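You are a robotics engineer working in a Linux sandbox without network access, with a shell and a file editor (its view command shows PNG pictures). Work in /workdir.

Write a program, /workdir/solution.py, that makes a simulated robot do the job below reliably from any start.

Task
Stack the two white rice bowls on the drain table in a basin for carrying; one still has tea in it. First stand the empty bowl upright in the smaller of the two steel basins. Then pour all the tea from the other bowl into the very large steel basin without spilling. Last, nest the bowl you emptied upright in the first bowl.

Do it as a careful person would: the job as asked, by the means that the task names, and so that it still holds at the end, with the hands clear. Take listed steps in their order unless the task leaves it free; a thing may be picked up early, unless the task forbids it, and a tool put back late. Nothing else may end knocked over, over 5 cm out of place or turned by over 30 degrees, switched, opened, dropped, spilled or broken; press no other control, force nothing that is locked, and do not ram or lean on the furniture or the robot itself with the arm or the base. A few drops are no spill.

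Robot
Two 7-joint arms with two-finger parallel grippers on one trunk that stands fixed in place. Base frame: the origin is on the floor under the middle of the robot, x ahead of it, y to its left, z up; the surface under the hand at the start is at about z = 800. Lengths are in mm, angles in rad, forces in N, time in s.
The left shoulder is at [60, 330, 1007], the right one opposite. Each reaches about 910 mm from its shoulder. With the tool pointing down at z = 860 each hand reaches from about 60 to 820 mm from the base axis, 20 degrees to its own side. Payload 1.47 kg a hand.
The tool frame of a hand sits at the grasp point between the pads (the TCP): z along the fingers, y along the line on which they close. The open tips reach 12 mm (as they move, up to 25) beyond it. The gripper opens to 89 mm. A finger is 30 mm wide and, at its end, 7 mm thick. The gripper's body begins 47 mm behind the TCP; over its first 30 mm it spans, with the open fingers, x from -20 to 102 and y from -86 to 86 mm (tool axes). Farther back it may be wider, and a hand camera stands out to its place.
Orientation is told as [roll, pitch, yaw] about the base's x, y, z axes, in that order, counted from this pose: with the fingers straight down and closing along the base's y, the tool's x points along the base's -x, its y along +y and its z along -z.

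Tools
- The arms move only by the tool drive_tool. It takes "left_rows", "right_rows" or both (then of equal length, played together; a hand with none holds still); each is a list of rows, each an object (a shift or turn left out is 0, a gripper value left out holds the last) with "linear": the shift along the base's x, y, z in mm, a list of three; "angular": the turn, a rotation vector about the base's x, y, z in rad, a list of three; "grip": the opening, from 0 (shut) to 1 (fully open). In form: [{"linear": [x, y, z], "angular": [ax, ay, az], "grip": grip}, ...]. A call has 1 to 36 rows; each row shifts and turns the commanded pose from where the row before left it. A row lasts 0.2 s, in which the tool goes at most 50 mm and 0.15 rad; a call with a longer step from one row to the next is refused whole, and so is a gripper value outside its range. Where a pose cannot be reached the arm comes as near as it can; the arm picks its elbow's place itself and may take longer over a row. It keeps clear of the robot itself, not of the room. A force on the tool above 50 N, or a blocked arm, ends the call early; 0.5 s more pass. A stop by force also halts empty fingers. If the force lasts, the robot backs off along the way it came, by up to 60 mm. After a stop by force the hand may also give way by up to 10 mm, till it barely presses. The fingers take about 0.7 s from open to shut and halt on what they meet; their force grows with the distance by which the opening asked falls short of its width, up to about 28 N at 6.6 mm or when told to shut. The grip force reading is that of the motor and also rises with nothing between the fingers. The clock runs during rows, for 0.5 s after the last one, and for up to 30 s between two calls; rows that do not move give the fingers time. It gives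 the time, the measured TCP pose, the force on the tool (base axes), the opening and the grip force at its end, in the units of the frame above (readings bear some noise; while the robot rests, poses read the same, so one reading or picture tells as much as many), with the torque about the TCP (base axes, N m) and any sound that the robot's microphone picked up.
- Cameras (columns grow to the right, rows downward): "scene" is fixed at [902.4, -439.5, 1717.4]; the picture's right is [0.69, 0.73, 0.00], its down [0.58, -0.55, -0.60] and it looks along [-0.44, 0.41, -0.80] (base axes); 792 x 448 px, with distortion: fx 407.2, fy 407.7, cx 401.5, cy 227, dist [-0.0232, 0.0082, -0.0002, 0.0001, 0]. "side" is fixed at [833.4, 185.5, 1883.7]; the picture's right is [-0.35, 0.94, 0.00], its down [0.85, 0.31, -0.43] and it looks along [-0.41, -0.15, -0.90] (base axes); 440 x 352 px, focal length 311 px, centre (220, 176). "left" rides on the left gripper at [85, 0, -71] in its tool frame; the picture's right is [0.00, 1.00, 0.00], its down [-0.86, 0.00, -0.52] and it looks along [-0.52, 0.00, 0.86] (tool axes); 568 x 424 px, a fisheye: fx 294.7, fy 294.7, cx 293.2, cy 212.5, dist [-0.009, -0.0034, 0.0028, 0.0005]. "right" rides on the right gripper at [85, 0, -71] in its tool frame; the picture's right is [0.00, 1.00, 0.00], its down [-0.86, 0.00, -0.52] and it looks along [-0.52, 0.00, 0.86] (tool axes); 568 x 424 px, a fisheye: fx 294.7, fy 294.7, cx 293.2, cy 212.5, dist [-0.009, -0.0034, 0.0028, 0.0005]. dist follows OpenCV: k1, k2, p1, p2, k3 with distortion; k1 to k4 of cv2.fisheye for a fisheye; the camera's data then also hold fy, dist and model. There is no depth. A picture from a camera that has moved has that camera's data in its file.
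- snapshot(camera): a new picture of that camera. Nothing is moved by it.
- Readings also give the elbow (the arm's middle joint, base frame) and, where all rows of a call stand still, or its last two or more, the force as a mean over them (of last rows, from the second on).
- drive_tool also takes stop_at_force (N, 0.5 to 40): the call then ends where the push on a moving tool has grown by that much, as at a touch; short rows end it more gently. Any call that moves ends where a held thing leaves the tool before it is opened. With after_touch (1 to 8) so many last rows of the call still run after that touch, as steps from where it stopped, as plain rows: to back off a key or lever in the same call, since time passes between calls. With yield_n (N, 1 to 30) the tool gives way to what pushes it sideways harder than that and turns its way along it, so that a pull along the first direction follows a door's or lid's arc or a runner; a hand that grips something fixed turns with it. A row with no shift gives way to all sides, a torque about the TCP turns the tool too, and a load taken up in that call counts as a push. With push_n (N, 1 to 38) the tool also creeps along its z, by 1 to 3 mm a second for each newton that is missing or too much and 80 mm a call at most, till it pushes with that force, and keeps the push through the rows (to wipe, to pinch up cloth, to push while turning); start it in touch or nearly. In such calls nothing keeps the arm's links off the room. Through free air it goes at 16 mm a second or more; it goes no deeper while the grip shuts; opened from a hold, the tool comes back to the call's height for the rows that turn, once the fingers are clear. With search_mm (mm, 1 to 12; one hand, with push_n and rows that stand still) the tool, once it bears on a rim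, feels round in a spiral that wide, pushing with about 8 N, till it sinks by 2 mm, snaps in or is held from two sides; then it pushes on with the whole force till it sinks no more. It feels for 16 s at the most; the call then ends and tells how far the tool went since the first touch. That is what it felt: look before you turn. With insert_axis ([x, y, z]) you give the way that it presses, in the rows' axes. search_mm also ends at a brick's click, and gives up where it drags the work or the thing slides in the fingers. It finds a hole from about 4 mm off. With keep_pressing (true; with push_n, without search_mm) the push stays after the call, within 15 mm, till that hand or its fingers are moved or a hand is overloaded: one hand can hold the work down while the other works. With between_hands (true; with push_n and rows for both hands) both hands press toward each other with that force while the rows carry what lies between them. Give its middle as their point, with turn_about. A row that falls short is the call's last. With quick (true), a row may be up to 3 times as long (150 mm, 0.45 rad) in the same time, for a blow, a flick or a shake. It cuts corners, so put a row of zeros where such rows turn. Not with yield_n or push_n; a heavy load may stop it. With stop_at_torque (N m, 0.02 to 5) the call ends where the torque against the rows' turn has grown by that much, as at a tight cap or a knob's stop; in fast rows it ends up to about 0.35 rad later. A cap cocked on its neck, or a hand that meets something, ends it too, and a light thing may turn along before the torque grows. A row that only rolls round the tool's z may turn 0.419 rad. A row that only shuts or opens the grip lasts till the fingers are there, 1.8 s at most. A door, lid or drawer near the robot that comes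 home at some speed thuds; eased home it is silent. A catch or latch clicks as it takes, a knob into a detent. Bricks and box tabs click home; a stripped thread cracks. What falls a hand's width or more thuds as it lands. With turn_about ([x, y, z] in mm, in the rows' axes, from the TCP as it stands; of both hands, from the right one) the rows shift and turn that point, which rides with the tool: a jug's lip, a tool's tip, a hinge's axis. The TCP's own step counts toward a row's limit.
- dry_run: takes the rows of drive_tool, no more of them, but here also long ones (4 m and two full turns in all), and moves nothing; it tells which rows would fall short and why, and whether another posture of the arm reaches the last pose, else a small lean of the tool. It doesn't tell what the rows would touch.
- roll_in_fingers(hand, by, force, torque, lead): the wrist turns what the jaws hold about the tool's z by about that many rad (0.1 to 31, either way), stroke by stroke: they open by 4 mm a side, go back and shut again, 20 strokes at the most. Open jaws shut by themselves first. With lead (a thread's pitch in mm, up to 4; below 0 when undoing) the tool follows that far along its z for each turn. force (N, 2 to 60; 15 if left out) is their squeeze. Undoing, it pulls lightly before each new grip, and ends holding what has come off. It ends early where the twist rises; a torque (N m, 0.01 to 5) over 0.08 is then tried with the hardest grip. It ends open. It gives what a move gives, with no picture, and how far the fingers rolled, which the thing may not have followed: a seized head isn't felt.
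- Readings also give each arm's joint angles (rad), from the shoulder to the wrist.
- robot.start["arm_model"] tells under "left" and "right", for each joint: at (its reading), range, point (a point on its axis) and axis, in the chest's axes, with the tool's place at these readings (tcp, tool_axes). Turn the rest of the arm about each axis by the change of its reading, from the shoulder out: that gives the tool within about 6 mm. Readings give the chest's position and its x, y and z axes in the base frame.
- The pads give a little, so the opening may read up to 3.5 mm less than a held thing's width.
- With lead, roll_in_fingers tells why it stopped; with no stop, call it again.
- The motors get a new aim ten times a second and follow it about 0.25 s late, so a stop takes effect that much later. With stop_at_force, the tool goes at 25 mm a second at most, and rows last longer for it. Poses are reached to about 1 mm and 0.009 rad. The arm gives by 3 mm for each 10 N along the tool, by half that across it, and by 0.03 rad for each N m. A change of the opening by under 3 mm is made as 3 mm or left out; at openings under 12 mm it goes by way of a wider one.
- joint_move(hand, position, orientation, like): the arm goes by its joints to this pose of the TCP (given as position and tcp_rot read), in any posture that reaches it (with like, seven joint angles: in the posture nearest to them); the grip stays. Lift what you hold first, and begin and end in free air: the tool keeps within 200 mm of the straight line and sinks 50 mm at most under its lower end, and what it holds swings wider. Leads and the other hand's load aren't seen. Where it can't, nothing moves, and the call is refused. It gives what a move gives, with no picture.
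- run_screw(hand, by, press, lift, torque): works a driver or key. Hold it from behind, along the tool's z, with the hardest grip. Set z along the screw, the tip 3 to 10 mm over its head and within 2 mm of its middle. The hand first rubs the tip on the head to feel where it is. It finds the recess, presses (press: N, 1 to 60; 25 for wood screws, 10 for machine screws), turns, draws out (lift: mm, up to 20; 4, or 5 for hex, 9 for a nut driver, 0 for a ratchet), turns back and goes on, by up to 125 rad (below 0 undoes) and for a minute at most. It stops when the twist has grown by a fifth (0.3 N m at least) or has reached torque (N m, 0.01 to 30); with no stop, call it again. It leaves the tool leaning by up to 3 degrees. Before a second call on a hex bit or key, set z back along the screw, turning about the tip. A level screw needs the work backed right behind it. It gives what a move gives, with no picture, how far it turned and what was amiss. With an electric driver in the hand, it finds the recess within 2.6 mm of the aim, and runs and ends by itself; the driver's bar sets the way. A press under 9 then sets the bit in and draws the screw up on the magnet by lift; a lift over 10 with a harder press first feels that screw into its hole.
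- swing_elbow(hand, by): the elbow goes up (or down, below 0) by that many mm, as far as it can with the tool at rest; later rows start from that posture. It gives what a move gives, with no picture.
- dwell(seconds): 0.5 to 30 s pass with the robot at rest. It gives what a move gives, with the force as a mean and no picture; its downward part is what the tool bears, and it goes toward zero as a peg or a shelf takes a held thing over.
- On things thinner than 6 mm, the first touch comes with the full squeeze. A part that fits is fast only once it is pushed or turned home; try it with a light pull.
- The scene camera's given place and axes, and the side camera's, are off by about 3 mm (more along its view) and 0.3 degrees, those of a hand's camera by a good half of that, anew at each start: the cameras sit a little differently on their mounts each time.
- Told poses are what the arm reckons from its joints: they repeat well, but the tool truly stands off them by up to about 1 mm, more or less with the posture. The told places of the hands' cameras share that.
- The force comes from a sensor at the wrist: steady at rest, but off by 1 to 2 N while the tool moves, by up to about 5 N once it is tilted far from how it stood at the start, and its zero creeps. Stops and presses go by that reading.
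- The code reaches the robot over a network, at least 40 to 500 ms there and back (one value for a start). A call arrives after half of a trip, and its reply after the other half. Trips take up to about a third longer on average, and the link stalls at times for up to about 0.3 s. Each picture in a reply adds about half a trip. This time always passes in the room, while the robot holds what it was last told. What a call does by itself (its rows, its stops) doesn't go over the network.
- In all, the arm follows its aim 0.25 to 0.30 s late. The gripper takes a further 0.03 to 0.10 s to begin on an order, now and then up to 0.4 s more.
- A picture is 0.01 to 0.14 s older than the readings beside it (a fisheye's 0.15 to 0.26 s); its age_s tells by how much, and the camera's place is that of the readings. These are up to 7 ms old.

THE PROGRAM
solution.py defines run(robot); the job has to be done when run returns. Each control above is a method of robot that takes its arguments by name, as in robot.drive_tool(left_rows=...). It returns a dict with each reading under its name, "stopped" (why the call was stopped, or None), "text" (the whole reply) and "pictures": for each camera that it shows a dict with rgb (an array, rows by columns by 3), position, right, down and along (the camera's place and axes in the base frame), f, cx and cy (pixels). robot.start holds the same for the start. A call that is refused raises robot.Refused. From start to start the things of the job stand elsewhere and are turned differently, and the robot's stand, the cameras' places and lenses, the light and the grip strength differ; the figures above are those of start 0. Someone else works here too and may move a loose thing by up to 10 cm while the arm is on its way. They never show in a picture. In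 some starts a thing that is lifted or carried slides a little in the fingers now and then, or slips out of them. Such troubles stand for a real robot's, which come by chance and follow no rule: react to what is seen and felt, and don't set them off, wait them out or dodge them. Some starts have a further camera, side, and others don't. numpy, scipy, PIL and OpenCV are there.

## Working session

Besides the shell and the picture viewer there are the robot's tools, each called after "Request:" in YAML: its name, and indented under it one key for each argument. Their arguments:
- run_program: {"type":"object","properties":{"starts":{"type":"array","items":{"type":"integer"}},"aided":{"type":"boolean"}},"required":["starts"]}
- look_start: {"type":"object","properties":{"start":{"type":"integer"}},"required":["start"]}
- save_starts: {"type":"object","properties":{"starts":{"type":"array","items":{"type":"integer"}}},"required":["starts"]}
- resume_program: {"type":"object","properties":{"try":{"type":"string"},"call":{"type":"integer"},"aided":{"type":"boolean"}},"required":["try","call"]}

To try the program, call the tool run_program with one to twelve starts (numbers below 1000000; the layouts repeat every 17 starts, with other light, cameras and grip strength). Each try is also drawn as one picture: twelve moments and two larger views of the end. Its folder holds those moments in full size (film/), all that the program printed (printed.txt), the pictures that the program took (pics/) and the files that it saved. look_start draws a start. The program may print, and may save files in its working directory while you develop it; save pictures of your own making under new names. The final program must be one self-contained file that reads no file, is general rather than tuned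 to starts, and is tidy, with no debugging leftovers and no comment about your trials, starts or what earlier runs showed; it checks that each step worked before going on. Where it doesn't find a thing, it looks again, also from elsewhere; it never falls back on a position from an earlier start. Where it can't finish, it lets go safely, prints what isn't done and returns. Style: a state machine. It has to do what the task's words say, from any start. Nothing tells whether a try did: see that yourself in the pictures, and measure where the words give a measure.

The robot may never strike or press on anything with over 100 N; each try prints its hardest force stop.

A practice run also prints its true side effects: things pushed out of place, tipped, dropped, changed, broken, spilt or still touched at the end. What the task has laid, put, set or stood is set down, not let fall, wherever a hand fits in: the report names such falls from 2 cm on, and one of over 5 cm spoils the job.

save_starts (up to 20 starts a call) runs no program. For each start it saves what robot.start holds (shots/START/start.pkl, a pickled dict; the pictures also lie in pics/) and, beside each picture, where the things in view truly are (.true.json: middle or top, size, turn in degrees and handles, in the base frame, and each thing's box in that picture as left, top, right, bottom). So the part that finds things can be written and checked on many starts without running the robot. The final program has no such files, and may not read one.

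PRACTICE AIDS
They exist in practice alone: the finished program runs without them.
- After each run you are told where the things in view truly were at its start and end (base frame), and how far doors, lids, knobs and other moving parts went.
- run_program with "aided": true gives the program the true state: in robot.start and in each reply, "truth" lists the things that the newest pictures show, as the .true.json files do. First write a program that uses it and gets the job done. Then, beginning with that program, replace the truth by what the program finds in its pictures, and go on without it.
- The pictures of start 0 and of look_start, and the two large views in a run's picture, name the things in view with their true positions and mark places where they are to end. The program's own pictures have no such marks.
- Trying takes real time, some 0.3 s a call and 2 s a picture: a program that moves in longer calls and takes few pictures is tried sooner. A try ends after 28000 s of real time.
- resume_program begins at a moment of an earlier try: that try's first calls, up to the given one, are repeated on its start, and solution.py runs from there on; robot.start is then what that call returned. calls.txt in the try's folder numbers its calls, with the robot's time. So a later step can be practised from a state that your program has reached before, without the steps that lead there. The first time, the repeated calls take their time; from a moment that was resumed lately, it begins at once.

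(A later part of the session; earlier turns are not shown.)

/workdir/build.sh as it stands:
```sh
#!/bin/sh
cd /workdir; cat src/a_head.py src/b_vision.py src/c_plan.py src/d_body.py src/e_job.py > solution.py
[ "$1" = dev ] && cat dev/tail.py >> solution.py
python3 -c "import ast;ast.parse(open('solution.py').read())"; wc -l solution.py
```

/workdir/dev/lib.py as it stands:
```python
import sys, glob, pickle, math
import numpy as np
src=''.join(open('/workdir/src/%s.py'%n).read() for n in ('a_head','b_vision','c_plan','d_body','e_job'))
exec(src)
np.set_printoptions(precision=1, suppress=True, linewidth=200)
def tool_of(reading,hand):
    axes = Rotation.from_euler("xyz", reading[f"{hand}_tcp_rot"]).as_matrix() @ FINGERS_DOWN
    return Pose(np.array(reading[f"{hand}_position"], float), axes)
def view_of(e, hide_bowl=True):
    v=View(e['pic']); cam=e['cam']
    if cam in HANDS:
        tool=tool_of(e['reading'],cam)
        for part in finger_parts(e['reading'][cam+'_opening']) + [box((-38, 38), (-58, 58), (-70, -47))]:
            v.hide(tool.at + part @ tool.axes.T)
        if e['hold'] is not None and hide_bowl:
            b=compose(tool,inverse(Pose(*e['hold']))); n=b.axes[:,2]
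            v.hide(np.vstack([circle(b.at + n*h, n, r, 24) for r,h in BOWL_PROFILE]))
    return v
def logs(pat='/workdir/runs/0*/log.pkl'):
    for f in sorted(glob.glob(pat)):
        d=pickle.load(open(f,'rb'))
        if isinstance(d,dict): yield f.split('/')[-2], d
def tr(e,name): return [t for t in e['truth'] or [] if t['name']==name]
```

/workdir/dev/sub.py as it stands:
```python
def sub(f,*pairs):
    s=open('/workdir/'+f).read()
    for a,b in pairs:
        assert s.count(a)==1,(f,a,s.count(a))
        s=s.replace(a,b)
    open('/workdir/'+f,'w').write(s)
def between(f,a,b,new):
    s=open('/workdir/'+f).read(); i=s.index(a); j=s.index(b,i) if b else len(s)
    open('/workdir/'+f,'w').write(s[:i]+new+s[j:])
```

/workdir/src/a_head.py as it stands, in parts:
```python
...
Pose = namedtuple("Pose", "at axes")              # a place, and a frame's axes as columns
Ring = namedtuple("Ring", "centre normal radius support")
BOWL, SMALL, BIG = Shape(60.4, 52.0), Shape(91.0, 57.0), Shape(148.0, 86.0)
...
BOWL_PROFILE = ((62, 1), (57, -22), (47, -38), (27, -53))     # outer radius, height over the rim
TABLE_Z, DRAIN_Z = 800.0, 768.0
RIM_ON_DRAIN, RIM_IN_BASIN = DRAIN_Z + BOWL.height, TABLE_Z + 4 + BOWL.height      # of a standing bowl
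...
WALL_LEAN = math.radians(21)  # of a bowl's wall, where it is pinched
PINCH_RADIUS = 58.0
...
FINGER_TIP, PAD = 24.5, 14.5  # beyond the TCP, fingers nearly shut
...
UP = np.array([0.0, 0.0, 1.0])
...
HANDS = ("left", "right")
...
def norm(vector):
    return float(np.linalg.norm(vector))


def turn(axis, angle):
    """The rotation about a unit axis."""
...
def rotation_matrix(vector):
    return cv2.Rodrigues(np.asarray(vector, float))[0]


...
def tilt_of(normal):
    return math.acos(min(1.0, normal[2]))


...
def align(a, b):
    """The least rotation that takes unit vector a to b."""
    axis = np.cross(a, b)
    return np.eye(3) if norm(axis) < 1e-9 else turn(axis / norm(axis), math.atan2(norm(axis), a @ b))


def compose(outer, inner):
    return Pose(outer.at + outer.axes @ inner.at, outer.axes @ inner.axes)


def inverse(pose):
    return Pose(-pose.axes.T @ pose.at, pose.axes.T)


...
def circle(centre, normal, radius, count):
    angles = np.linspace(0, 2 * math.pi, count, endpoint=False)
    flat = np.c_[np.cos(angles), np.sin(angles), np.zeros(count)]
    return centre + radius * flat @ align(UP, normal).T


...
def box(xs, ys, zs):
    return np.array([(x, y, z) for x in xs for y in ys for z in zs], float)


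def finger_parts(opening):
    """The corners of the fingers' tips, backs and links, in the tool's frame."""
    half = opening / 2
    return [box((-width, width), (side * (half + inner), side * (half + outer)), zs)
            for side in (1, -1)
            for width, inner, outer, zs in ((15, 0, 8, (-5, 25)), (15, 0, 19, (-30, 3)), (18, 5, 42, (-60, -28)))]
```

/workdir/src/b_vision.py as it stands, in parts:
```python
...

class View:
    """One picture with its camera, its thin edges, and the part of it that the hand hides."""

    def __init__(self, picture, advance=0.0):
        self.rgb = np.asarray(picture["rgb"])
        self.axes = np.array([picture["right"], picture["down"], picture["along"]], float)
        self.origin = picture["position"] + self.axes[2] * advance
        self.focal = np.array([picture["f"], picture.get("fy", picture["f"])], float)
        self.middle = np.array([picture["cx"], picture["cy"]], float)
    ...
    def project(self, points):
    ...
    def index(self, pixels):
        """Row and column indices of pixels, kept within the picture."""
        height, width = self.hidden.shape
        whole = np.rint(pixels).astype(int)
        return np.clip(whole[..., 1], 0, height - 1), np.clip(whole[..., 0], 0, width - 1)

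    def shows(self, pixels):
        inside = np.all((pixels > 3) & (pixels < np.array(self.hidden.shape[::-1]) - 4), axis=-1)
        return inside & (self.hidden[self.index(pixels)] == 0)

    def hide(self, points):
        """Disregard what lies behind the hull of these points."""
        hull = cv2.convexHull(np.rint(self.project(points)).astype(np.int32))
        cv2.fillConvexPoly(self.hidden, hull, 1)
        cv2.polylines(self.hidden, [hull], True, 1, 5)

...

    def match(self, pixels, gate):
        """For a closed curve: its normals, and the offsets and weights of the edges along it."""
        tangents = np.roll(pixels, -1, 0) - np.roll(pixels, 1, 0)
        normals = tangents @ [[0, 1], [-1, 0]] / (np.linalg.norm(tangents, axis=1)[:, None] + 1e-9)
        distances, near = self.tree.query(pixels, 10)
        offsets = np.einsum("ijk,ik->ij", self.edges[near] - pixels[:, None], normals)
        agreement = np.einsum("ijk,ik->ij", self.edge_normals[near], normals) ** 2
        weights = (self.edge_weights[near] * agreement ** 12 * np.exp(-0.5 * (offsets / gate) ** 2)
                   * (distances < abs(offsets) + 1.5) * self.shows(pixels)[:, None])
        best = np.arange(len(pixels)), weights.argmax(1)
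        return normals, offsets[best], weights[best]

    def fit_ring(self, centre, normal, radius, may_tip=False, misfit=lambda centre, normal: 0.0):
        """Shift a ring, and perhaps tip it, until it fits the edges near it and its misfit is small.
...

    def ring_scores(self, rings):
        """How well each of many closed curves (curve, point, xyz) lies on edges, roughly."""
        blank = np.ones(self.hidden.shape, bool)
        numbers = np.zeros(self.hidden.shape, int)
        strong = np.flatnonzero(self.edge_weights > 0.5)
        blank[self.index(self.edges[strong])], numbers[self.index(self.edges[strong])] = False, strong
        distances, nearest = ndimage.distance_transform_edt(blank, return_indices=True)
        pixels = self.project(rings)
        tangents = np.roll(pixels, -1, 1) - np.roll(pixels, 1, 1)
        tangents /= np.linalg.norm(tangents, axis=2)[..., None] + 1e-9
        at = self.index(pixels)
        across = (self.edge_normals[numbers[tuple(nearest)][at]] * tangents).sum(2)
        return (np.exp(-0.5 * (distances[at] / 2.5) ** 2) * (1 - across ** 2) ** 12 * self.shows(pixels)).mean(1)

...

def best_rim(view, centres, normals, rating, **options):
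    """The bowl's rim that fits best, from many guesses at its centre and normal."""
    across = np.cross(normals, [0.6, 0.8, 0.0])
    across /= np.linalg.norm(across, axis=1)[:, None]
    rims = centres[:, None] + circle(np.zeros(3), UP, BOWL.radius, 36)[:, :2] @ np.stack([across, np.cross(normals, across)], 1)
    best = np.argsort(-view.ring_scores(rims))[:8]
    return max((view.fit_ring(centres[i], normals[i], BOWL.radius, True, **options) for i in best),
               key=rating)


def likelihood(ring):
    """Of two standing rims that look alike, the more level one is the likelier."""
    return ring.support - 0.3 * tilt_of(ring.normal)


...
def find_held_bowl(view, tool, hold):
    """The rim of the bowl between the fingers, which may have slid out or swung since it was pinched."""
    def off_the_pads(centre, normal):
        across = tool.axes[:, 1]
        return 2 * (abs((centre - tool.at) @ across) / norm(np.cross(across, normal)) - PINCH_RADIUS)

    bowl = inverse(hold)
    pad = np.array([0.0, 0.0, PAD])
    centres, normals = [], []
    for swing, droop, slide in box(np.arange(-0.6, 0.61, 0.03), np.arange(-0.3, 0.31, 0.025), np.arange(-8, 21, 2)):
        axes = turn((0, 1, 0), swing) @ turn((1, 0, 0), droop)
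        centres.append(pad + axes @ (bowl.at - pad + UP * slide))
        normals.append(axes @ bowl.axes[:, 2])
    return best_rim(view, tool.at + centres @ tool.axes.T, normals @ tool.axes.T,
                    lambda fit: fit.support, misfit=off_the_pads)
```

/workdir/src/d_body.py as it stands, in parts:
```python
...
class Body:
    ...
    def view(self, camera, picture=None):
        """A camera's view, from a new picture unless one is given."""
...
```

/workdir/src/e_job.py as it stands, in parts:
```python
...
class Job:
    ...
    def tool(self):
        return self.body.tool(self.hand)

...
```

View /workdir/pics/m.png

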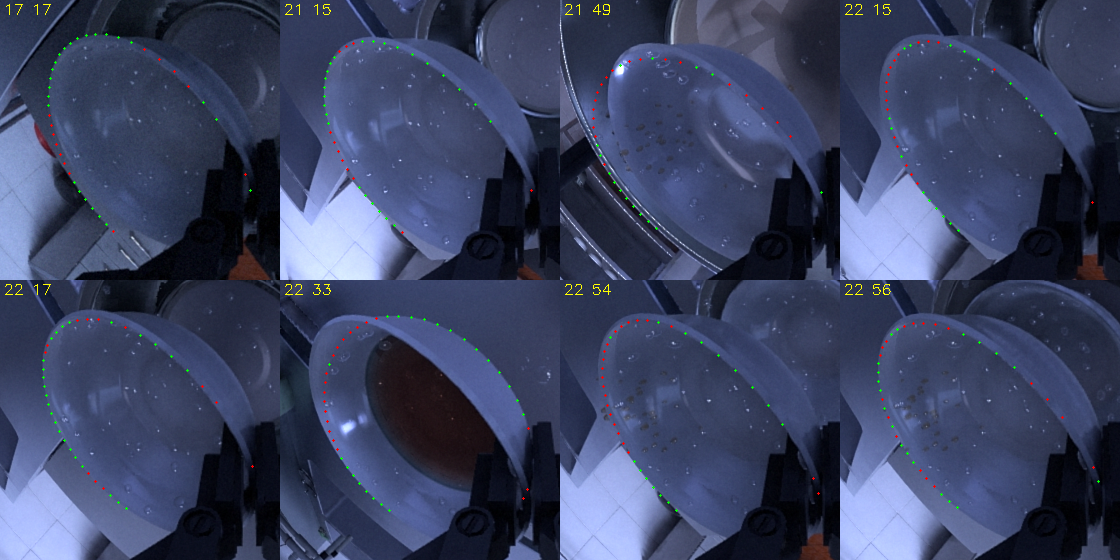

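```bash
cd /workdir && cat > dev/held2.py <<'EOF'
exec(open('/workdir/dev/lib.py').read())
import multiprocessing as mp, re
def cases():
    out=[]
    for pat in ('010_*','011_*','007_*'):
        for run,d in logs('/workdir/runs/%s/log.pkl'%pat):
            if 'states' not in d: continue
            for e in d['log']:
                if e['cam'] not in HANDS or e['hold'] is None: continue
                T=tr(e,'white rice bowl')
                if not T: continue
                st=[s for s in d['states'] if s[0]<e['n']][-1][2]
                adv=st.get('advance',{}).get(e['cam'],0.0)
                out.append((run,e,adv))
    return out
def make_view(e,adv):
    v=View(e['pic'],adv); cam=e['cam']; tool=tool_of(e['reading'],cam)
    for part in finger_parts(e['reading'][cam+'_opening']) + [box((-38, 38), (-58, 58), (-70, -47))]:
        v.hide(tool.at + part @ tool.axes.T)
    return v,tool
def variant(view,tool,hold,w=2,across=(0,),pen=0.0,keep=False,n=8):
    def off_the_pads(centre, normal):
        a = tool.axes[:, 1]
        return w * (abs((centre - tool.at) @ a) / norm(np.cross(a, normal)) - PINCH_RADIUS)
    bowl = inverse(hold); pad = np.array([0.0, 0.0, PAD]); centres, normals = [], []
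    slides=np.arange(-8,21,2)
    for swing, droop, _ in box(np.arange(-0.6, 0.61, 0.03), np.arange(-0.3, 0.31, 0.025), (0,)):
        axes = turn((0, 1, 0), swing) @ turn((1, 0, 0), droop)
        c=pad+(bowl.at-pad+box((0,),across,slides))@axes.T
        centres.append(c); normals.append(np.tile(axes @ bowl.axes[:, 2],(len(c),1)))
    centres=tool.at+np.vstack(centres)@tool.axes.T; normals=np.vstack(normals)@tool.axes.T
    was=compose(tool,bowl)
    ac = np.cross(normals, [0.6, 0.8, 0.0]); ac /= np.linalg.norm(ac, axis=1)[:, None]
    rims = centres[:, None] + circle(np.zeros(3), UP, BOWL.radius, 36)[:, :2] @ np.stack([ac, np.cross(normals, ac)], 1)
    sc=view.ring_scores(rims)
    best=np.argsort(-sc)[:n]
    fits=[view.fit_ring(centres[i], normals[i], BOWL.radius, True, misfit=off_the_pads) for i in best]
    if keep: fits.append(view.fit_ring(was.at, was.axes[:,2], BOWL.radius, True, misfit=off_the_pads))
    return max(fits,key=lambda f:f.support-pen*norm(f.centre-was.at))
VARS=eval(sys.argv[1]) if len(sys.argv)>1 else []
def work(c):
    run,e,adv=c; v,tool=make_view(e,adv); hold=Pose(*e['hold']); res=[]
    for kw in VARS:
        g=find_held_bowl(v,tool,hold) if kw is None else variant(v,tool,hold,**kw)
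        mid=g.centre-25.5*g.normal; t=min(tr(e,'white rice bowl'),key=lambda t:norm(t['centre']-mid))
        res.append((g.support,*(tool.axes.T@(mid-t['centre'])),math.degrees(tilt_of(g.normal))-t['tilt']))
    return res
if __name__=='__main__':
    C=cases()
    with mp.Pool(4) as p: R=np.array(p.map(work,C))
    pickle.dump(([(c[0],c[1]['n'],c[2]) for c in C],R),open('/tmp/held2.pkl','wb'))
    for k,kw in enumerate(VARS):
        a=R[:,k]; err=np.linalg.norm(a[:,1:4],axis=1)
        print(kw,len(a),'sup',np.percentile(a[:,0],[0,2,10,50]).round(2).tolist(),'err',np.percentile(err,[50,90,98,100]),'tilt',np.percentile(abs(a[:,4]),[50,90,98,100]),'bad',[(C[i][0][1:3]+C[i][0][9:],C[i][1]['n']) for i in np.flatnonzero(err>8)])
EOF
nproc; time OMP_NUM_THREADS=1 python3 dev/held2.py "[dict(),dict(w=1),dict(w=0.5),dict(across=(-3,0,3)),dict(w=1,across=(-3,0,3),keep=True,pen=0.003),dict(w=0.5,across=(-3,0,3),keep=True,pen=0.003)]"
```

```text
2
{} 247 sup [0.36, 0.51, 0.6, 0.71] err [ 1.7  3.4  5.7 21.6] tilt [ 0.5  1.2  2.2 10.9] bad [('1011', 67), ('105', 64), ('1123', 30), ('1123', 32)]
{'w': 1} 247 sup [0.39, 0.52, 0.6, 0.72] err [ 1.7  3.1  4.6 16.5] tilt [0.4 1.  2.4 8.9] bad [('1117', 17), ('1123', 30), ('1123', 32)]
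{'w': 0.5} 247 sup [0.39, 0.52, 0.61, 0.73] err [ 1.9  3.3  5.5 16.4] tilt [0.3 1.  2.4 8.9] bad [('1117', 17), ('1123', 30), ('1123', 32)]
{'across': (-3, 0, 3)} 247 sup [0.35, 0.51, 0.59, 0.71] err [ 1.8  3.3  6.7 21.4] tilt [ 0.5  1.3  3.8 10.8] bad [('1011', 67), ('105', 64), ('1117', 17), ('1123', 32)]
{'w': 1, 'across': (-3, 0, 3), 'keep': True, 'pen': 0.003} 247 sup [0.37, 0.52, 0.6, 0.72] err [ 1.8  3.1  6.4 19.9] tilt [ 0.4  1.   2.2 10.2] bad [('105', 64), ('1123', 32)]
{'w': 0.5, 'across': (-3, 0, 3), 'keep': True, 'pen': 0.003} 247 sup [0.38, 0.52, 0.6, 0.72] err [ 2.   3.5  5.7 17.7] tilt [0.4 1.  2.6 9.4] bad [('105', 64), ('1123', 30), ('1123', 32)]
real	6m0.143s
user	10m34.441s
sys	1m8.657s
```

```bash
cd /workdir && cat > dev/held3.py <<'EOF'
import sys; sys.argv=sys.argv[:1]
exec(open('/workdir/dev/held2.py').read().split("if __name__")[0])
want={('010_start11',67),('010_start5',64),('011_start23',30),('011_start23',32),('011_start23',27),('011_start17',17)}
ims=[]
for run,e,adv in cases():
    if (run,e['n']) not in want: continue
    v,tool=make_view(e,adv); hold=Pose(*e['hold']); g=variant(v,tool,hold,w=1)
    print(run,e['n'],adv,g.support)
    im=np.clip(v.rgb[...,::-1]*1.5,0,255).astype(np.uint8).copy(); im=cv2.resize(im,None,fx=2,fy=2,interpolation=cv2.INTER_CUBIC)
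    for p,w in zip(v.edges,v.edge_weights):
        if w>0.5: im[int(2*p[1]+1),int(2*p[0]+1)]=(0,255*w,255*w)
    px=v.project(circle(g.centre,g.normal,g.radius,60)); w=v.match(px,.9)[2]
    for p,ww,s in zip(px,w,v.shows(px)):
        if s: cv2.circle(im,(int(2*p[0]+1),int(2*p[1]+1)),2,(0,255,0) if ww>.4 else (0,0,255),-1)
    c=2*px.mean(0).astype(int); x=max(0,min(c[0]-260,1136-520)); ims.append(cv2.putText(im[220:740,x:x+520].copy(),run+' %d'%e['n'],(3,14),0,.5,(0,255,255)))
cv2.imwrite('/workdir/pics/m.png',np.vstack([np.hstack(ims[:3]),np.hstack(ims[3:])]))
EOF
python3 dev/held3.py
```

```text
010_start11 67 -2.384291799399419 0.5597048266654089
010_start5 64 -0.05455902370711241 0.4278951778478757
011_start17 17 -0.9334201101807198 0.5510649612431757
011_start23 27 5.354366232281976 0.41628588193489996
011_start23 30 5.354366232281976 0.3937630302702684
011_start23 32 5.354366232281976 0.393997763917677
```

View /workdir/pics/m.png

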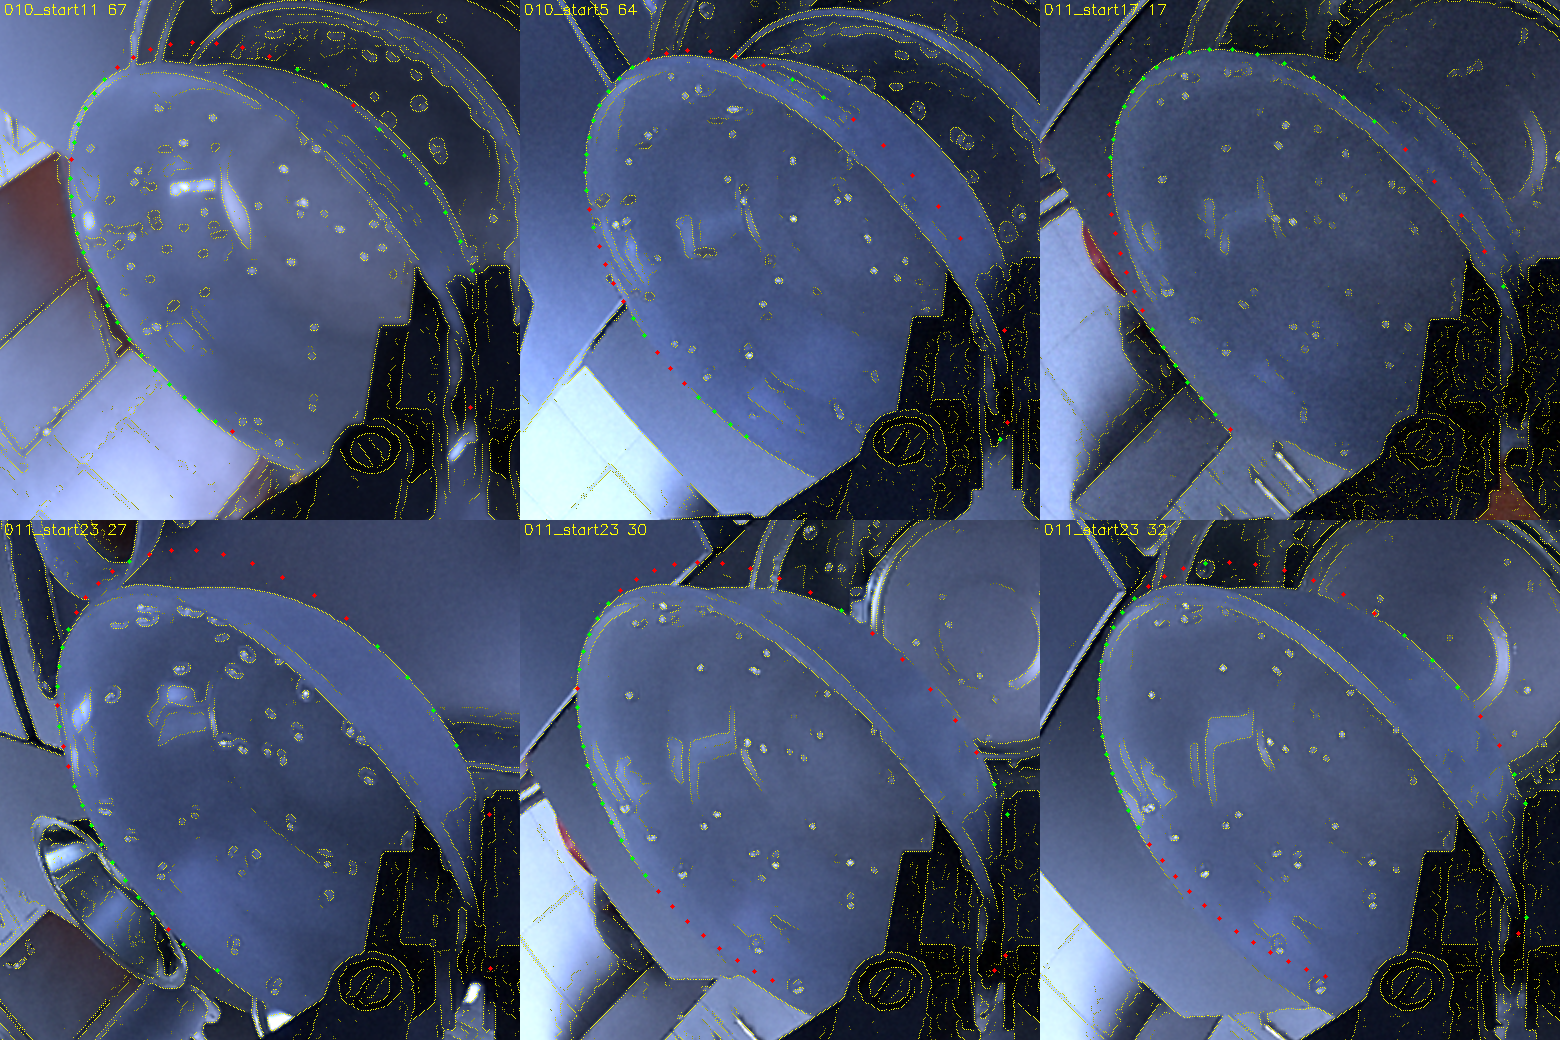

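```bash
cd /workdir && cat > dev/held4.py <<'EOF'
import sys; sys.argv=sys.argv[:1]
exec(open('/workdir/dev/held2.py').read().split("if __name__")[0])
want={('010_start11',67),('010_start5',64),('011_start23',30),('011_start23',32),('011_start23',27),('011_start17',17),('011_start23',49),('011_start23',18)}
for run,e,adv in cases():
    if (run,e['n']) not in want: continue
    v,tool=make_view(e,adv); hold=Pose(*e['hold'])
    g=variant(v,tool,hold,w=0.0,across=(-6,-3,0,3,6),n=60)
    a=tool.axes[:,1]; mid=g.centre-25.5*g.normal; t=min(tr(e,'white rice bowl'),key=lambda t:norm(t['centre']-mid))
    print(run,e['n'],'adv %.1f sup %.2f'%(adv,g.support),'misfit %.1f'%(abs((g.centre - tool.at) @ a) / norm(np.cross(a, g.normal)) - PINCH_RADIUS),'err tool',tool.axes.T@(mid-t['centre']),'cam',v.axes@(mid-t['centre']),'tilt %.1f'%math.degrees(tilt_of(g.normal)),t['tilt'])
EOF
python3 dev/held4.py
```

```text
010_start11 67 adv -2.4 sup 0.68 misfit 1.3 err tool [-0.7 -2.5  1.8] cam [-2.5 -0.3  1.9] tilt 3.2 2
010_start5 64 adv -0.1 sup 0.60 misfit 6.8 err tool [-3.7 -7.2  8.6] cam [-7.2 -1.3  9.3] tilt 1.9 1
011_start17 17 adv -0.9 sup 0.59 misfit -4.4 err tool [  1.7   6.2 -11.6] cam [  6.1   4.5 -10.8] tilt 4.4 1
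011_start23 18 adv 5.4 sup 0.50 misfit -9.1 err tool [ 2.4  8.  -8.2] cam [ 8.   2.2 -8.3] tilt 2.9 1
011_start23 27 adv 5.4 sup 0.53 misfit -11.6 err tool [ 2.7  9.8 -6.8] cam [ 9.8  1.2 -7.2] tilt 3.2 5
011_start23 30 adv 5.4 sup 0.49 misfit -12.5 err tool [ 4.1  9.5 -6.2] cam [ 9.5 -0.3 -7.4] tilt 6.3 6
011_start23 32 adv 5.4 sup 0.46 misfit 2.1 err tool [-0.9 -5.1  8.9] cam [-5.1 -3.8  8.1] tilt 6.5 10
011_start23 49 adv 3.7 sup 0.83 misfit 4.4 err tool [-2.3 -3.3  0.3] cam [-3.3  1.8  1.4] tilt 2.9 3
```

```bash
cd /workdir && cat > dev/held5.py <<'EOF'
import sys; A=sys.argv[1:]; sys.argv=sys.argv[:1]
exec(open('/workdir/dev/held2.py').read().split("if __name__")[0])
def outline(view,centres,normals,count,bead,R):
    ac = np.cross(normals, [0.6, 0.8, 0.0]); ac /= np.linalg.norm(ac, axis=1)[:, None]
    out=circle(np.zeros(3), UP, 1, count)[:, :2] @ np.stack([ac, np.cross(normals, ac)], 1)
    pts=centres[:,None]+(R-bead)*out
    side=np.cross(np.cross(normals[:,None],out),pts-view.origin); side/=np.linalg.norm(side,axis=2)[...,None]
    wall=out*math.sin(WALL_LEAN)+normals[:,None]*math.cos(WALL_LEAN)
    return pts+bead*side*np.sign((side*wall).sum(2))[...,None]
def fit(self,centre,normal,misfit,bead,R):
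    radius=R
    def moved(step):
        axes = align(UP, normal)
        return centre + step[:3], axes @ rotation_matrix([*step[3:] / radius, 0]) @ UP
    def pixels_of(step):
        c,n=moved(step); return self.project(outline(self,c[None],n[None],120,bead,R)[0])
    def measures(step, normals):
        return np.r_[(pixels_of(step) * normals).sum(1), misfit(*moved(step))]
    step = np.zeros(5)
    for gate in (2.5, 2.5, 1.8, 1.8, 1.2, 1.2, 0.9, 0.9):
        normals, offsets, weights = self.match(pixels_of(step), gate)
        now = measures(step, normals)
        slopes = np.array([measures(step + unit, normals) - now for unit in np.eye(len(step))])
        weighted = slopes * np.r_[weights, 1]
        step = step + np.linalg.solve(weighted @ slopes.T + 0.3 * np.eye(len(step)), weighted @ np.r_[offsets, -now[-1]])
    pixels = pixels_of(step); seen = max(self.shows(pixels).sum(), 0.45 * len(pixels))
    return Ring(*moved(step), radius, float(self.match(pixels, 0.9)[2].sum() / seen))
def variant(view,tool,hold,w=1,bead=2.3,R=60.4,n=8):
    def off_the_pads(centre, normal):
        a = tool.axes[:, 1]
        return w * (abs((centre - tool.at) @ a) / norm(np.cross(a, normal)) - PINCH_RADIUS)
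    bowl = inverse(hold); pad = np.array([0.0, 0.0, PAD]); centres, normals = [], []
    for swing, droop, _ in box(np.arange(-0.6, 0.61, 0.03), np.arange(-0.3, 0.31, 0.025), (0,)):
        axes = turn((0, 1, 0), swing) @ turn((1, 0, 0), droop)
        c=pad+(bowl.at-pad+box((0,),(0,),np.arange(-8,21,2)))@axes.T
        centres.append(c); normals.append(np.tile(axes @ bowl.axes[:, 2],(len(c),1)))
    centres=tool.at+np.vstack(centres)@tool.axes.T; normals=np.vstack(normals)@tool.axes.T
    sc=view.ring_scores(outline(view,centres,normals,36,bead,R))
    return max((fit(view,centres[i],normals[i],off_the_pads,bead,R) for i in np.argsort(-sc)[:n]),key=lambda f:f.support)
VARS=eval(A[0])
C=cases()
if len(A)>1: C=[c for i,c in enumerate(C) if i%int(A[1])==0 or (c[0],c[1]['n']) in {('010_start11',67),('010_start5',64),('011_start23',30),('011_start23',32),('011_start23',27),('011_start17',17)}]
with mp.Pool(2) as p: R=np.array(p.map(work,C))
for k,kw in enumerate(VARS):
    a=R[:,k]; err=np.linalg.norm(a[:,1:4],axis=1)
    print(kw,len(a),'sup',np.percentile(a[:,0],[0,2,10,50]).round(2).tolist(),'err',np.percentile(err,[50,90,98,100]),'bias',np.median(a[:,1:4],0),'tilt',np.percentile(abs(a[:,4]),[50,90,98,100]),'bad',[(C[i][0][1:3]+C[i][0][9:],C[i][1]['n']) for i in np.flatnonzero(err>8)])
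EOF
time OMP_NUM_THREADS=1 python3 dev/held5.py "[dict(bead=0),dict(bead=1.5),dict(bead=2.3),dict(bead=2.3,w=0.3),dict(bead=3)]" 4
```

```text
{'bead': 0} 66 sup [0.38, 0.41, 0.55, 0.72] err [ 1.8  4.1  8.8 16.9] bias [-0.1  0.1  0.1] tilt [0.5 1.3 5.2 9.1] bad [('1123', 30), ('1123', 32)]
{'bead': 1.5} 66 sup [0.34, 0.42, 0.55, 0.68] err [ 2.1  3.9  6.6 24.8] bias [0.1 0.3 1.1] tilt [0.4 1.2 1.9 5.3] bad [('1123', 32)]
{'bead': 2.3} 66 sup [0.33, 0.46, 0.53, 0.65] err [ 3.2  5.1  6.  24.3] bias [-0.1 -0.3  2.9] tilt [0.9 1.7 2.9 7.2] bad [('1123', 32)]
{'bead': 2.3, 'w': 0.3} 66 sup [0.34, 0.49, 0.54, 0.66] err [ 3.2  5.   6.7 27.3] bias [ 0.1 -0.2  2.6] tilt [0.8 1.7 2.5 6. ] bad [('1123', 32)]
{'bead': 3} 66 sup [0.44, 0.45, 0.51, 0.61] err [ 4.5  7.1  8.8 10.4] bias [ 0.2 -0.4  4.1] tilt [1.3 2.2 2.5 3.2] bad [('1123', 32), ('1127', 44), ('1127', 55)]
real	1m56.320s
user	3m20.917s
sys	0m7.720s
```

```bash
cd /workdir && cat > dev/held6.py <<'EOF'
import sys; sys.argv=sys.argv[:1]
exec(open('/workdir/dev/held2.py').read().split("if __name__")[0])
want={('011_start23',18),('011_start23',54),('011_start17',17)}
ims=[]
for run,e,adv in cases():
    if (run,e['n']) not in want: continue
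    v,tool=make_view(e,adv); hold=Pose(*e['hold']); b=compose(tool,inverse(hold))
    t=min(tr(e,'white rice bowl'),key=lambda t:norm(t['centre']-b.at)); print(run,e['n'],t,adv)
    im=np.clip(v.rgb[...,::-1]*1.5,0,255).astype(np.uint8).copy(); im=cv2.resize(im,None,fx=2,fy=2,interpolation=cv2.INTER_CUBIC)
    for p,w in zip(v.edges,v.edge_weights):
        if w>0.5: im[int(2*p[1]+1),int(2*p[0]+1)]=(0,255*w,255*w)
    c0=np.array(t['centre'])+UP*25.5
    g=v.fit_ring(c0,UP,60.4,True); print(g.support,g.centre-c0,g.normal*57)
    for ring,col in ((circle(c0,UP,60.4,60),(0,0,255)),(circle(g.centre,g.normal,60.4,60),(0,255,0))):
        px=v.project(ring)
        for p in px: cv2.circle(im,(int(2*p[0]+1),int(2*p[1]+1)),2,col,-1)
    c=2*px.mean(0).astype(int); x=max(0,min(c[0]-260,1136-520)); ims.append(cv2.putText(im[220:740,x:x+520].copy(),run+' %d'%e['n'],(3,14),0,.5,(0,255,255)))
cv2.imwrite('/workdir/pics/m.png',np.hstack(ims))
EOF
python3 dev/held6.py
```

```text
011_start17 17 {'name': 'white rice bowl', 'centre': [411.0, 325.0, 880.0], 'size': [122.0, 122.0, 53.0], 'yaw': 108.0, 'tilt': 1, 'foot_top_z': [852.0, 907.0]} -0.9334201101807198
0.4537712943093986 [ 0.8 -0.5  1.3] [ 2.3  1.4 56.9]
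011_start23 18 {'name': 'white rice bowl', 'centre': [604.0, -116.0, 938.0], 'size': [122.0, 122.0, 53.0], 'yaw': 100.0, 'tilt': 1, 'foot_top_z': [910.0, 967.0]} 5.354366232281976
0.510439249875932 [-0.9  2.8 -0.4] [-0.6  0.1 57. ]
011_start23 54 {'name': 'white rice bowl', 'centre': [345.0, -157.0, 872.0], 'size': [122.0, 122.0, 53.0], 'yaw': -118.0, 'tilt': 0, 'foot_top_z': [845.0, 900.0]} 3.723889413435109
0.7190113166074865 [-1.  -0.3  2.4] [ 0.4 -0.2 57. ]
```

View /workdir/pics/m.png

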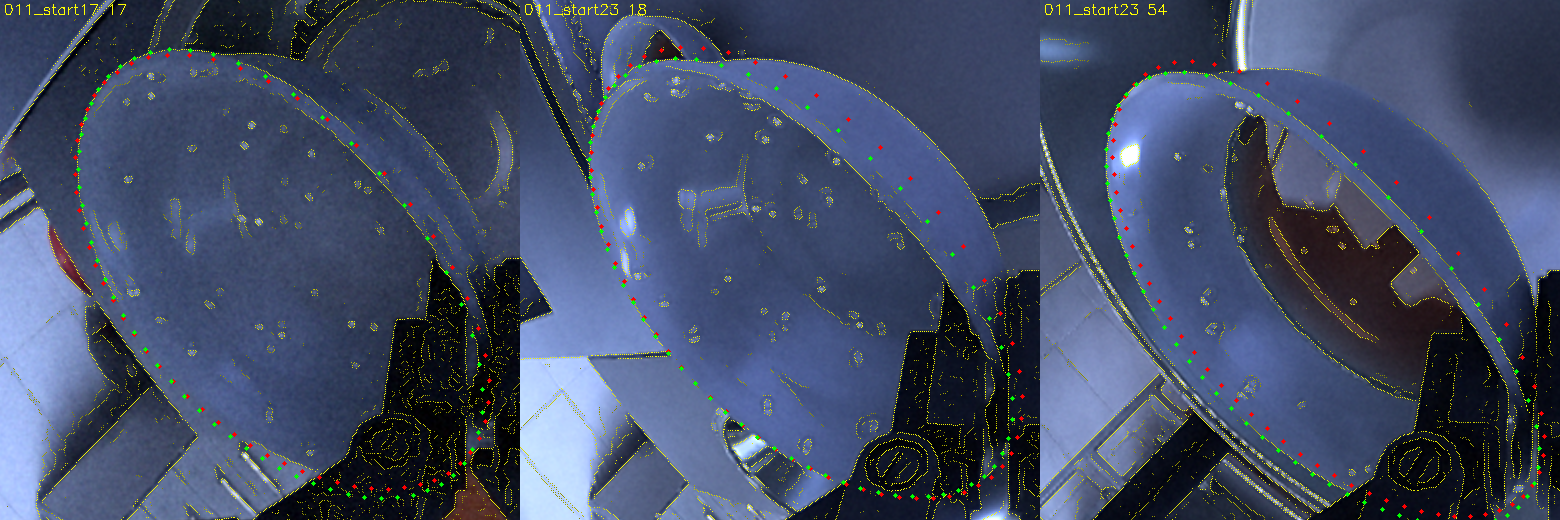

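```bash
cd /workdir && cat > dev/held7.py <<'EOF'
import sys; A=sys.argv[1:]; sys.argv=sys.argv[:1]
exec(open('/workdir/dev/held2.py').read().split("if __name__")[0])
def fit(self,centre,normal,misfit,Ri,dz,k):
    radius=60.4
    def moved(step):
        axes = align(UP, normal)
        return centre + step[:3], axes @ rotation_matrix([*step[3:] / radius, 0]) @ UP
    def pixels_of(step):
        c,n=moved(step); return np.stack([self.project(circle(c,n,radius,120)),self.project(circle(c+n*dz,n,Ri,120))])
    def measures(step, normals):
        return np.r_[(pixels_of(step).reshape(-1,2) * normals).sum(1), misfit(*moved(step))]
    step = np.zeros(5)
    for gate in (2.5, 2.5, 1.8, 1.8, 1.2, 1.2, 0.9, 0.9):
        normals, offsets, weights = map(np.concatenate,zip(*(self.match(p, gate) for p in pixels_of(step))))
        weights[120:]*=k
        now = measures(step, normals)
        slopes = np.array([measures(step + unit, normals) - now for unit in np.eye(len(step))])
        weighted = slopes * np.r_[weights, 1]
        step = step + np.linalg.solve(weighted @ slopes.T + 0.3 * np.eye(len(step)), weighted @ np.r_[offsets, -now[-1]])
    pixels = pixels_of(step); seen = max(self.shows(pixels[0]).sum(), 0.45 * 120)
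    o,i=(self.match(p,0.9)[2] for p in pixels)
    return Ring(*moved(step), radius, float((o+k*i).sum() / seen))
def variant(view,tool,hold,w=1,Ri=56.7,dz=0,k=1,n=8):
    def off_the_pads(centre, normal):
        a = tool.axes[:, 1]
        return w * (abs((centre - tool.at) @ a) / norm(np.cross(a, normal)) - PINCH_RADIUS)
    bowl = inverse(hold); pad = np.array([0.0, 0.0, PAD]); centres, normals = [], []
    for swing, droop, _ in box(np.arange(-0.6, 0.61, 0.03), np.arange(-0.3, 0.31, 0.025), (0,)):
        axes = turn((0, 1, 0), swing) @ turn((1, 0, 0), droop)
        c=pad+(bowl.at-pad+box((0,),(0,),np.arange(-8,21,2)))@axes.T
        centres.append(c); normals.append(np.tile(axes @ bowl.axes[:, 2],(len(c),1)))
    centres=tool.at+np.vstack(centres)@tool.axes.T; normals=np.vstack(normals)@tool.axes.T
    ac = np.cross(normals, [0.6, 0.8, 0.0]); ac /= np.linalg.norm(ac, axis=1)[:, None]
    out=circle(np.zeros(3), UP, 1, 36)[:, :2] @ np.stack([ac, np.cross(normals, ac)], 1)
    sc=view.ring_scores(centres[:,None]+out*60.4)+k*view.ring_scores(centres[:,None]+normals[:,None]*dz+out*Ri)
    return max((fit(view,centres[i],normals[i],off_the_pads,Ri,dz,k) for i in np.argsort(-sc)[:n]),key=lambda f:f.support)
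VARS=eval(A[0])
C=cases()
if len(A)>1: C=[c for i,c in enumerate(C) if i%int(A[1])==0 or (c[0],c[1]['n']) in {('010_start11',67),('010_start5',64),('011_start23',30),('011_start23',32),('011_start23',27),('011_start17',17)}]
with mp.Pool(2) as p: R=np.array(p.map(work,C))
for k,kw in enumerate(VARS):
    a=R[:,k]; err=np.linalg.norm(a[:,1:4],axis=1)
    print(kw,len(a),'sup',np.percentile(a[:,0],[0,2,10,50]).round(2).tolist(),'err',np.percentile(err,[50,90,98,100]),'bias',np.median(a[:,1:4],0),'tilt',np.percentile(abs(a[:,4]),[50,90,98,100]),'bad',[(C[i][0][1:3]+C[i][0][9:],C[i][1]['n']) for i in np.flatnonzero(err>8)])
EOF
time OMP_NUM_THREADS=1 python3 dev/held7.py "[dict(Ri=55.8),dict(Ri=56.5),dict(Ri=57.2),dict(Ri=56.5,dz=0.7),dict(Ri=57.2,dz=0.7),dict(Ri=57.9,dz=0.7)]" 4
```

```text
{'Ri': 55.8} 66 sup [0.52, 0.63, 0.68, 0.83] err [ 2.7  5.   7.7 18.1] bias [-0.2  0.  -1.1] tilt [0.8 2.1 3.8 9.2] bad [('1123', 27), ('1123', 32)]
{'Ri': 56.5} 66 sup [0.49, 0.66, 0.72, 0.87] err [ 2.2  3.6  5.9 21.6] bias [-0.2  0.  -0.4] tilt [0.6 1.6 2.  7.1] bad [('1123', 32)]
{'Ri': 57.2} 66 sup [0.52, 0.68, 0.84, 1.01] err [ 1.9  3.3  4.7 19.7] bias [ 0.2  0.2 -0.5] tilt [0.5 1.4 1.7 7.7] bad [('1123', 32)]
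{'Ri': 56.5, 'dz': 0.7} 66 sup [0.5, 0.71, 0.77, 0.95] err [ 2.   3.7  5.3 21.2] bias [-0.1  0.  -0.3] tilt [0.4 1.7 3.2 7.8] bad [('1123', 32)]
{'Ri': 57.2, 'dz': 0.7} 66 sup [0.66, 0.73, 0.84, 1.07] err [ 1.9  3.2  5.1 11. ] bias [ 0.1 -0.3  0.5] tilt [0.6 1.4 2.1 5.7] bad [('1123', 32)]
{'Ri': 57.9, 'dz': 0.7} 66 sup [0.68, 0.85, 0.96, 1.19] err [ 2.   3.   6.8 15.7] bias [ 0.2  0.2 -0.1] tilt [0.4 1.2 2.6 8.2] bad [('1123', 32)]
real	2m7.579s
user	3m41.412s
sys	0m7.948s
```

```bash
cd /workdir && time OMP_NUM_THREADS=1 python3 dev/held7.py "[dict(Ri=57.9,dz=0),dict(Ri=58.4,dz=0),dict(Ri=58.4,dz=0.7),dict(Ri=57.9,dz=1.2),dict(Ri=58.4,dz=1.2),dict(Ri=57.4,dz=1.2)]" 4
```

```text
{'Ri': 57.9, 'dz': 0} 66 sup [0.62, 0.66, 0.86, 1.05] err [ 2.1  3.7  8.1 12.1] bias [ 0.4  0.3 -0.7] tilt [0.5 1.4 3.1 6.2] bad [('1117', 17), ('1123', 32)]
{'Ri': 58.4, 'dz': 0} 66 sup [0.6, 0.69, 0.85, 1.07] err [ 2.   3.8  7.8 19.2] bias [ 0.5  0.3 -0.6] tilt [0.4 1.4 3.3 8.6] bad [('1117', 17), ('1123', 32)]
{'Ri': 58.4, 'dz': 0.7} 66 sup [0.67, 0.86, 0.99, 1.28] err [ 2.   3.3  7.7 17.5] bias [ 0.5  0.3 -0.3] tilt [0.4 1.1 2.9 9. ] bad [('1117', 17), ('1123', 32)]
{'Ri': 57.9, 'dz': 1.2} 66 sup [0.7, 0.87, 0.95, 1.19] err [ 1.9  2.8  3.8 16.2] bias [0.2 0.2 0.5] tilt [0.5 1.1 1.8 8.9] bad [('1123', 32)]
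{'Ri': 58.4, 'dz': 1.2} 66 sup [0.82, 0.88, 0.99, 1.29] err [1.8 3.1 4.2 9.4] bias [0.4 0.2 0. ] tilt [0.3 1.  2.2 5.3] bad [('1123', 32)]
{'Ri': 57.4, 'dz': 1.2} 66 sup [0.7, 0.74, 0.9, 1.11] err [ 2.2  3.4  5.7 12.8] bias [ 0.  -0.2  0.8] tilt [0.6 1.4 2.2 5.8] bad [('1123', 32)]
real	2m19.664s
user	4m4.144s
sys	0m9.379s
```

```bash
cd /workdir && python3 - <<'EOF'
exec(open('dev/sub.py').read())
sub('src/a_head.py',
("TABLE_Z, DRAIN_Z", "RIM_EDGES = ((0.0, 0.0), (2.0, 1.2))              # a rim's outer and inner edge from close by: inset, rise\nTABLE_Z, DRAIN_Z"))
between('src/b_vision.py','    def match(self','    def ring_scores(','''    def match(self, curves, gate):
        """For closed curves (curve, point, pixel): their normals, and the offsets and weights of the edges on them."""
        pixels = curves.reshape(-1, 2)
        normals = tangents_of(curves).reshape(-1, 2) @ [[0, 1], [-1, 0]]
        distances, near = self.tree.query(pixels, 10)
        offsets = np.einsum("ijk,ik->ij", self.edges[near] - pixels[:, None], normals)
        agreement = np.einsum("ijk,ik->ij", self.edge_normals[near], normals) ** 2
        weights = (self.edge_weights[near] * agreement ** 12 * np.exp(-0.5 * (offsets / gate) ** 2)
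                   * (distances < abs(offsets) + 1.5) * self.shows(pixels)[:, None])
        best = np.arange(len(pixels)), weights.argmax(1)
        return normals, offsets[best], weights[best]

    def fit_ring(self, centre, normal, radius, may_tip=False, edges=RIM_EDGES[:1], misfit=lambda centre, normal: 0.0):
        """Shift a ring, and perhaps tip it, until it fits the edges near it and its misfit is small.

        Its support is the share of its visible part that lies on edges."""
        def moved(step):
            step = np.r_[step, np.zeros(5 - len(step))]
            return centre + step[:3], align(UP, normal) @ rotation_matrix([*step[3:] / radius, 0]) @ UP

        def curves_of(step):
            middle, axis = moved(step)
            return self.project(np.array([circle(middle + axis * rise, axis, radius - inset, 120)
                                          for inset, rise in edges]))

        def measures(step, normals):
            return np.r_[(curves_of(step).reshape(-1, 2) * normals).sum(1), misfit(*moved(step))]

        step = np.zeros(5 if may_tip else 3)
        for gate in (2.5, 2.5, 1.8, 1.8, 1.2, 1.2, 0.9, 0.9):
            normals, offsets, weights = self.match(curves_of(step), gate)
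            now = measures(step, normals)
            slopes = np.array([measures(step + unit, normals) - now for unit in np.eye(len(step))])
            weighted = slopes * np.r_[weights, 1]
            step = step + np.linalg.solve(weighted @ slopes.T + 0.3 * np.eye(len(step)),
                                          weighted @ np.r_[offsets, -now[-1]])
        curves = curves_of(step)
        weights = self.match(curves, 0.9)[2]
        seen = max(self.shows(curves).sum(), 0.45 * len(weights))
        return Ring(*moved(step), radius, float(weights.sum() / seen))

''')
sub('src/b_vision.py',
("""        pixels = self.project(rings)
        tangents = np.roll(pixels, -1, 1) - np.roll(pixels, 1, 1)
        tangents /= np.linalg.norm(tangents, axis=2)[..., None] + 1e-9
        at = self.index(pixels)
        across = (self.edge_normals[numbers[tuple(nearest)][at]] * tangents).sum(2)
""","""        pixels = self.project(rings)
        at = self.index(pixels)
        across = (self.edge_normals[numbers[tuple(nearest)][at]] * tangents_of(pixels)).sum(2)
"""),
("class View:",'''def tangents_of(curves):
    tangents = np.roll(curves, -1, 1) - np.roll(curves, 1, 1)
    return tangents / (np.linalg.norm(tangents, axis=2, keepdims=True) + 1e-9)


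class View:'''),
("return 2 * (abs((centre - tool.at) @ across) / norm(np.cross(across, normal)) - PINCH_RADIUS)","return abs((centre - tool.at) @ across) / norm(np.cross(across, normal)) - PINCH_RADIUS"),
("lambda fit: fit.support, misfit=off_the_pads)","lambda fit: fit.support, RIM_EDGES, misfit=off_the_pads)\n"))
between('src/b_vision.py','def best_rim(','def likelihood(','''def best_rim(view, centres, normals, rating, edges=RIM_EDGES[:1], **options):
    """The bowl's rim that fits best, from many guesses at its centre and normal."""
    across = np.cross(normals, [0.6, 0.8, 0.0])
    across /= np.linalg.norm(across, axis=1)[:, None]
    outward = circle(np.zeros(3), UP, 1, 36)[:, :2] @ np.stack([across, np.cross(normals, across)], 1)
    scores = sum(view.ring_scores((centres + normals * rise)[:, None] + outward * (BOWL.radius - inset))
                 for inset, rise in edges)
    return max((view.fit_ring(centres[i], normals[i], BOWL.radius, True, edges, **options)
                for i in np.argsort(-scores)[:8]), key=rating)


''')
EOF
./build.sh; OMP_NUM_THREADS=1 python3 dev/held2.py "[None]"
```

```text
1257 solution.py
None 247 sup [0.33, 0.45, 0.53, 0.64] err [1.8 3.  4.6 9.4] tilt [0.4 0.9 1.9 5.3] bad [('1123', 32)]
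```

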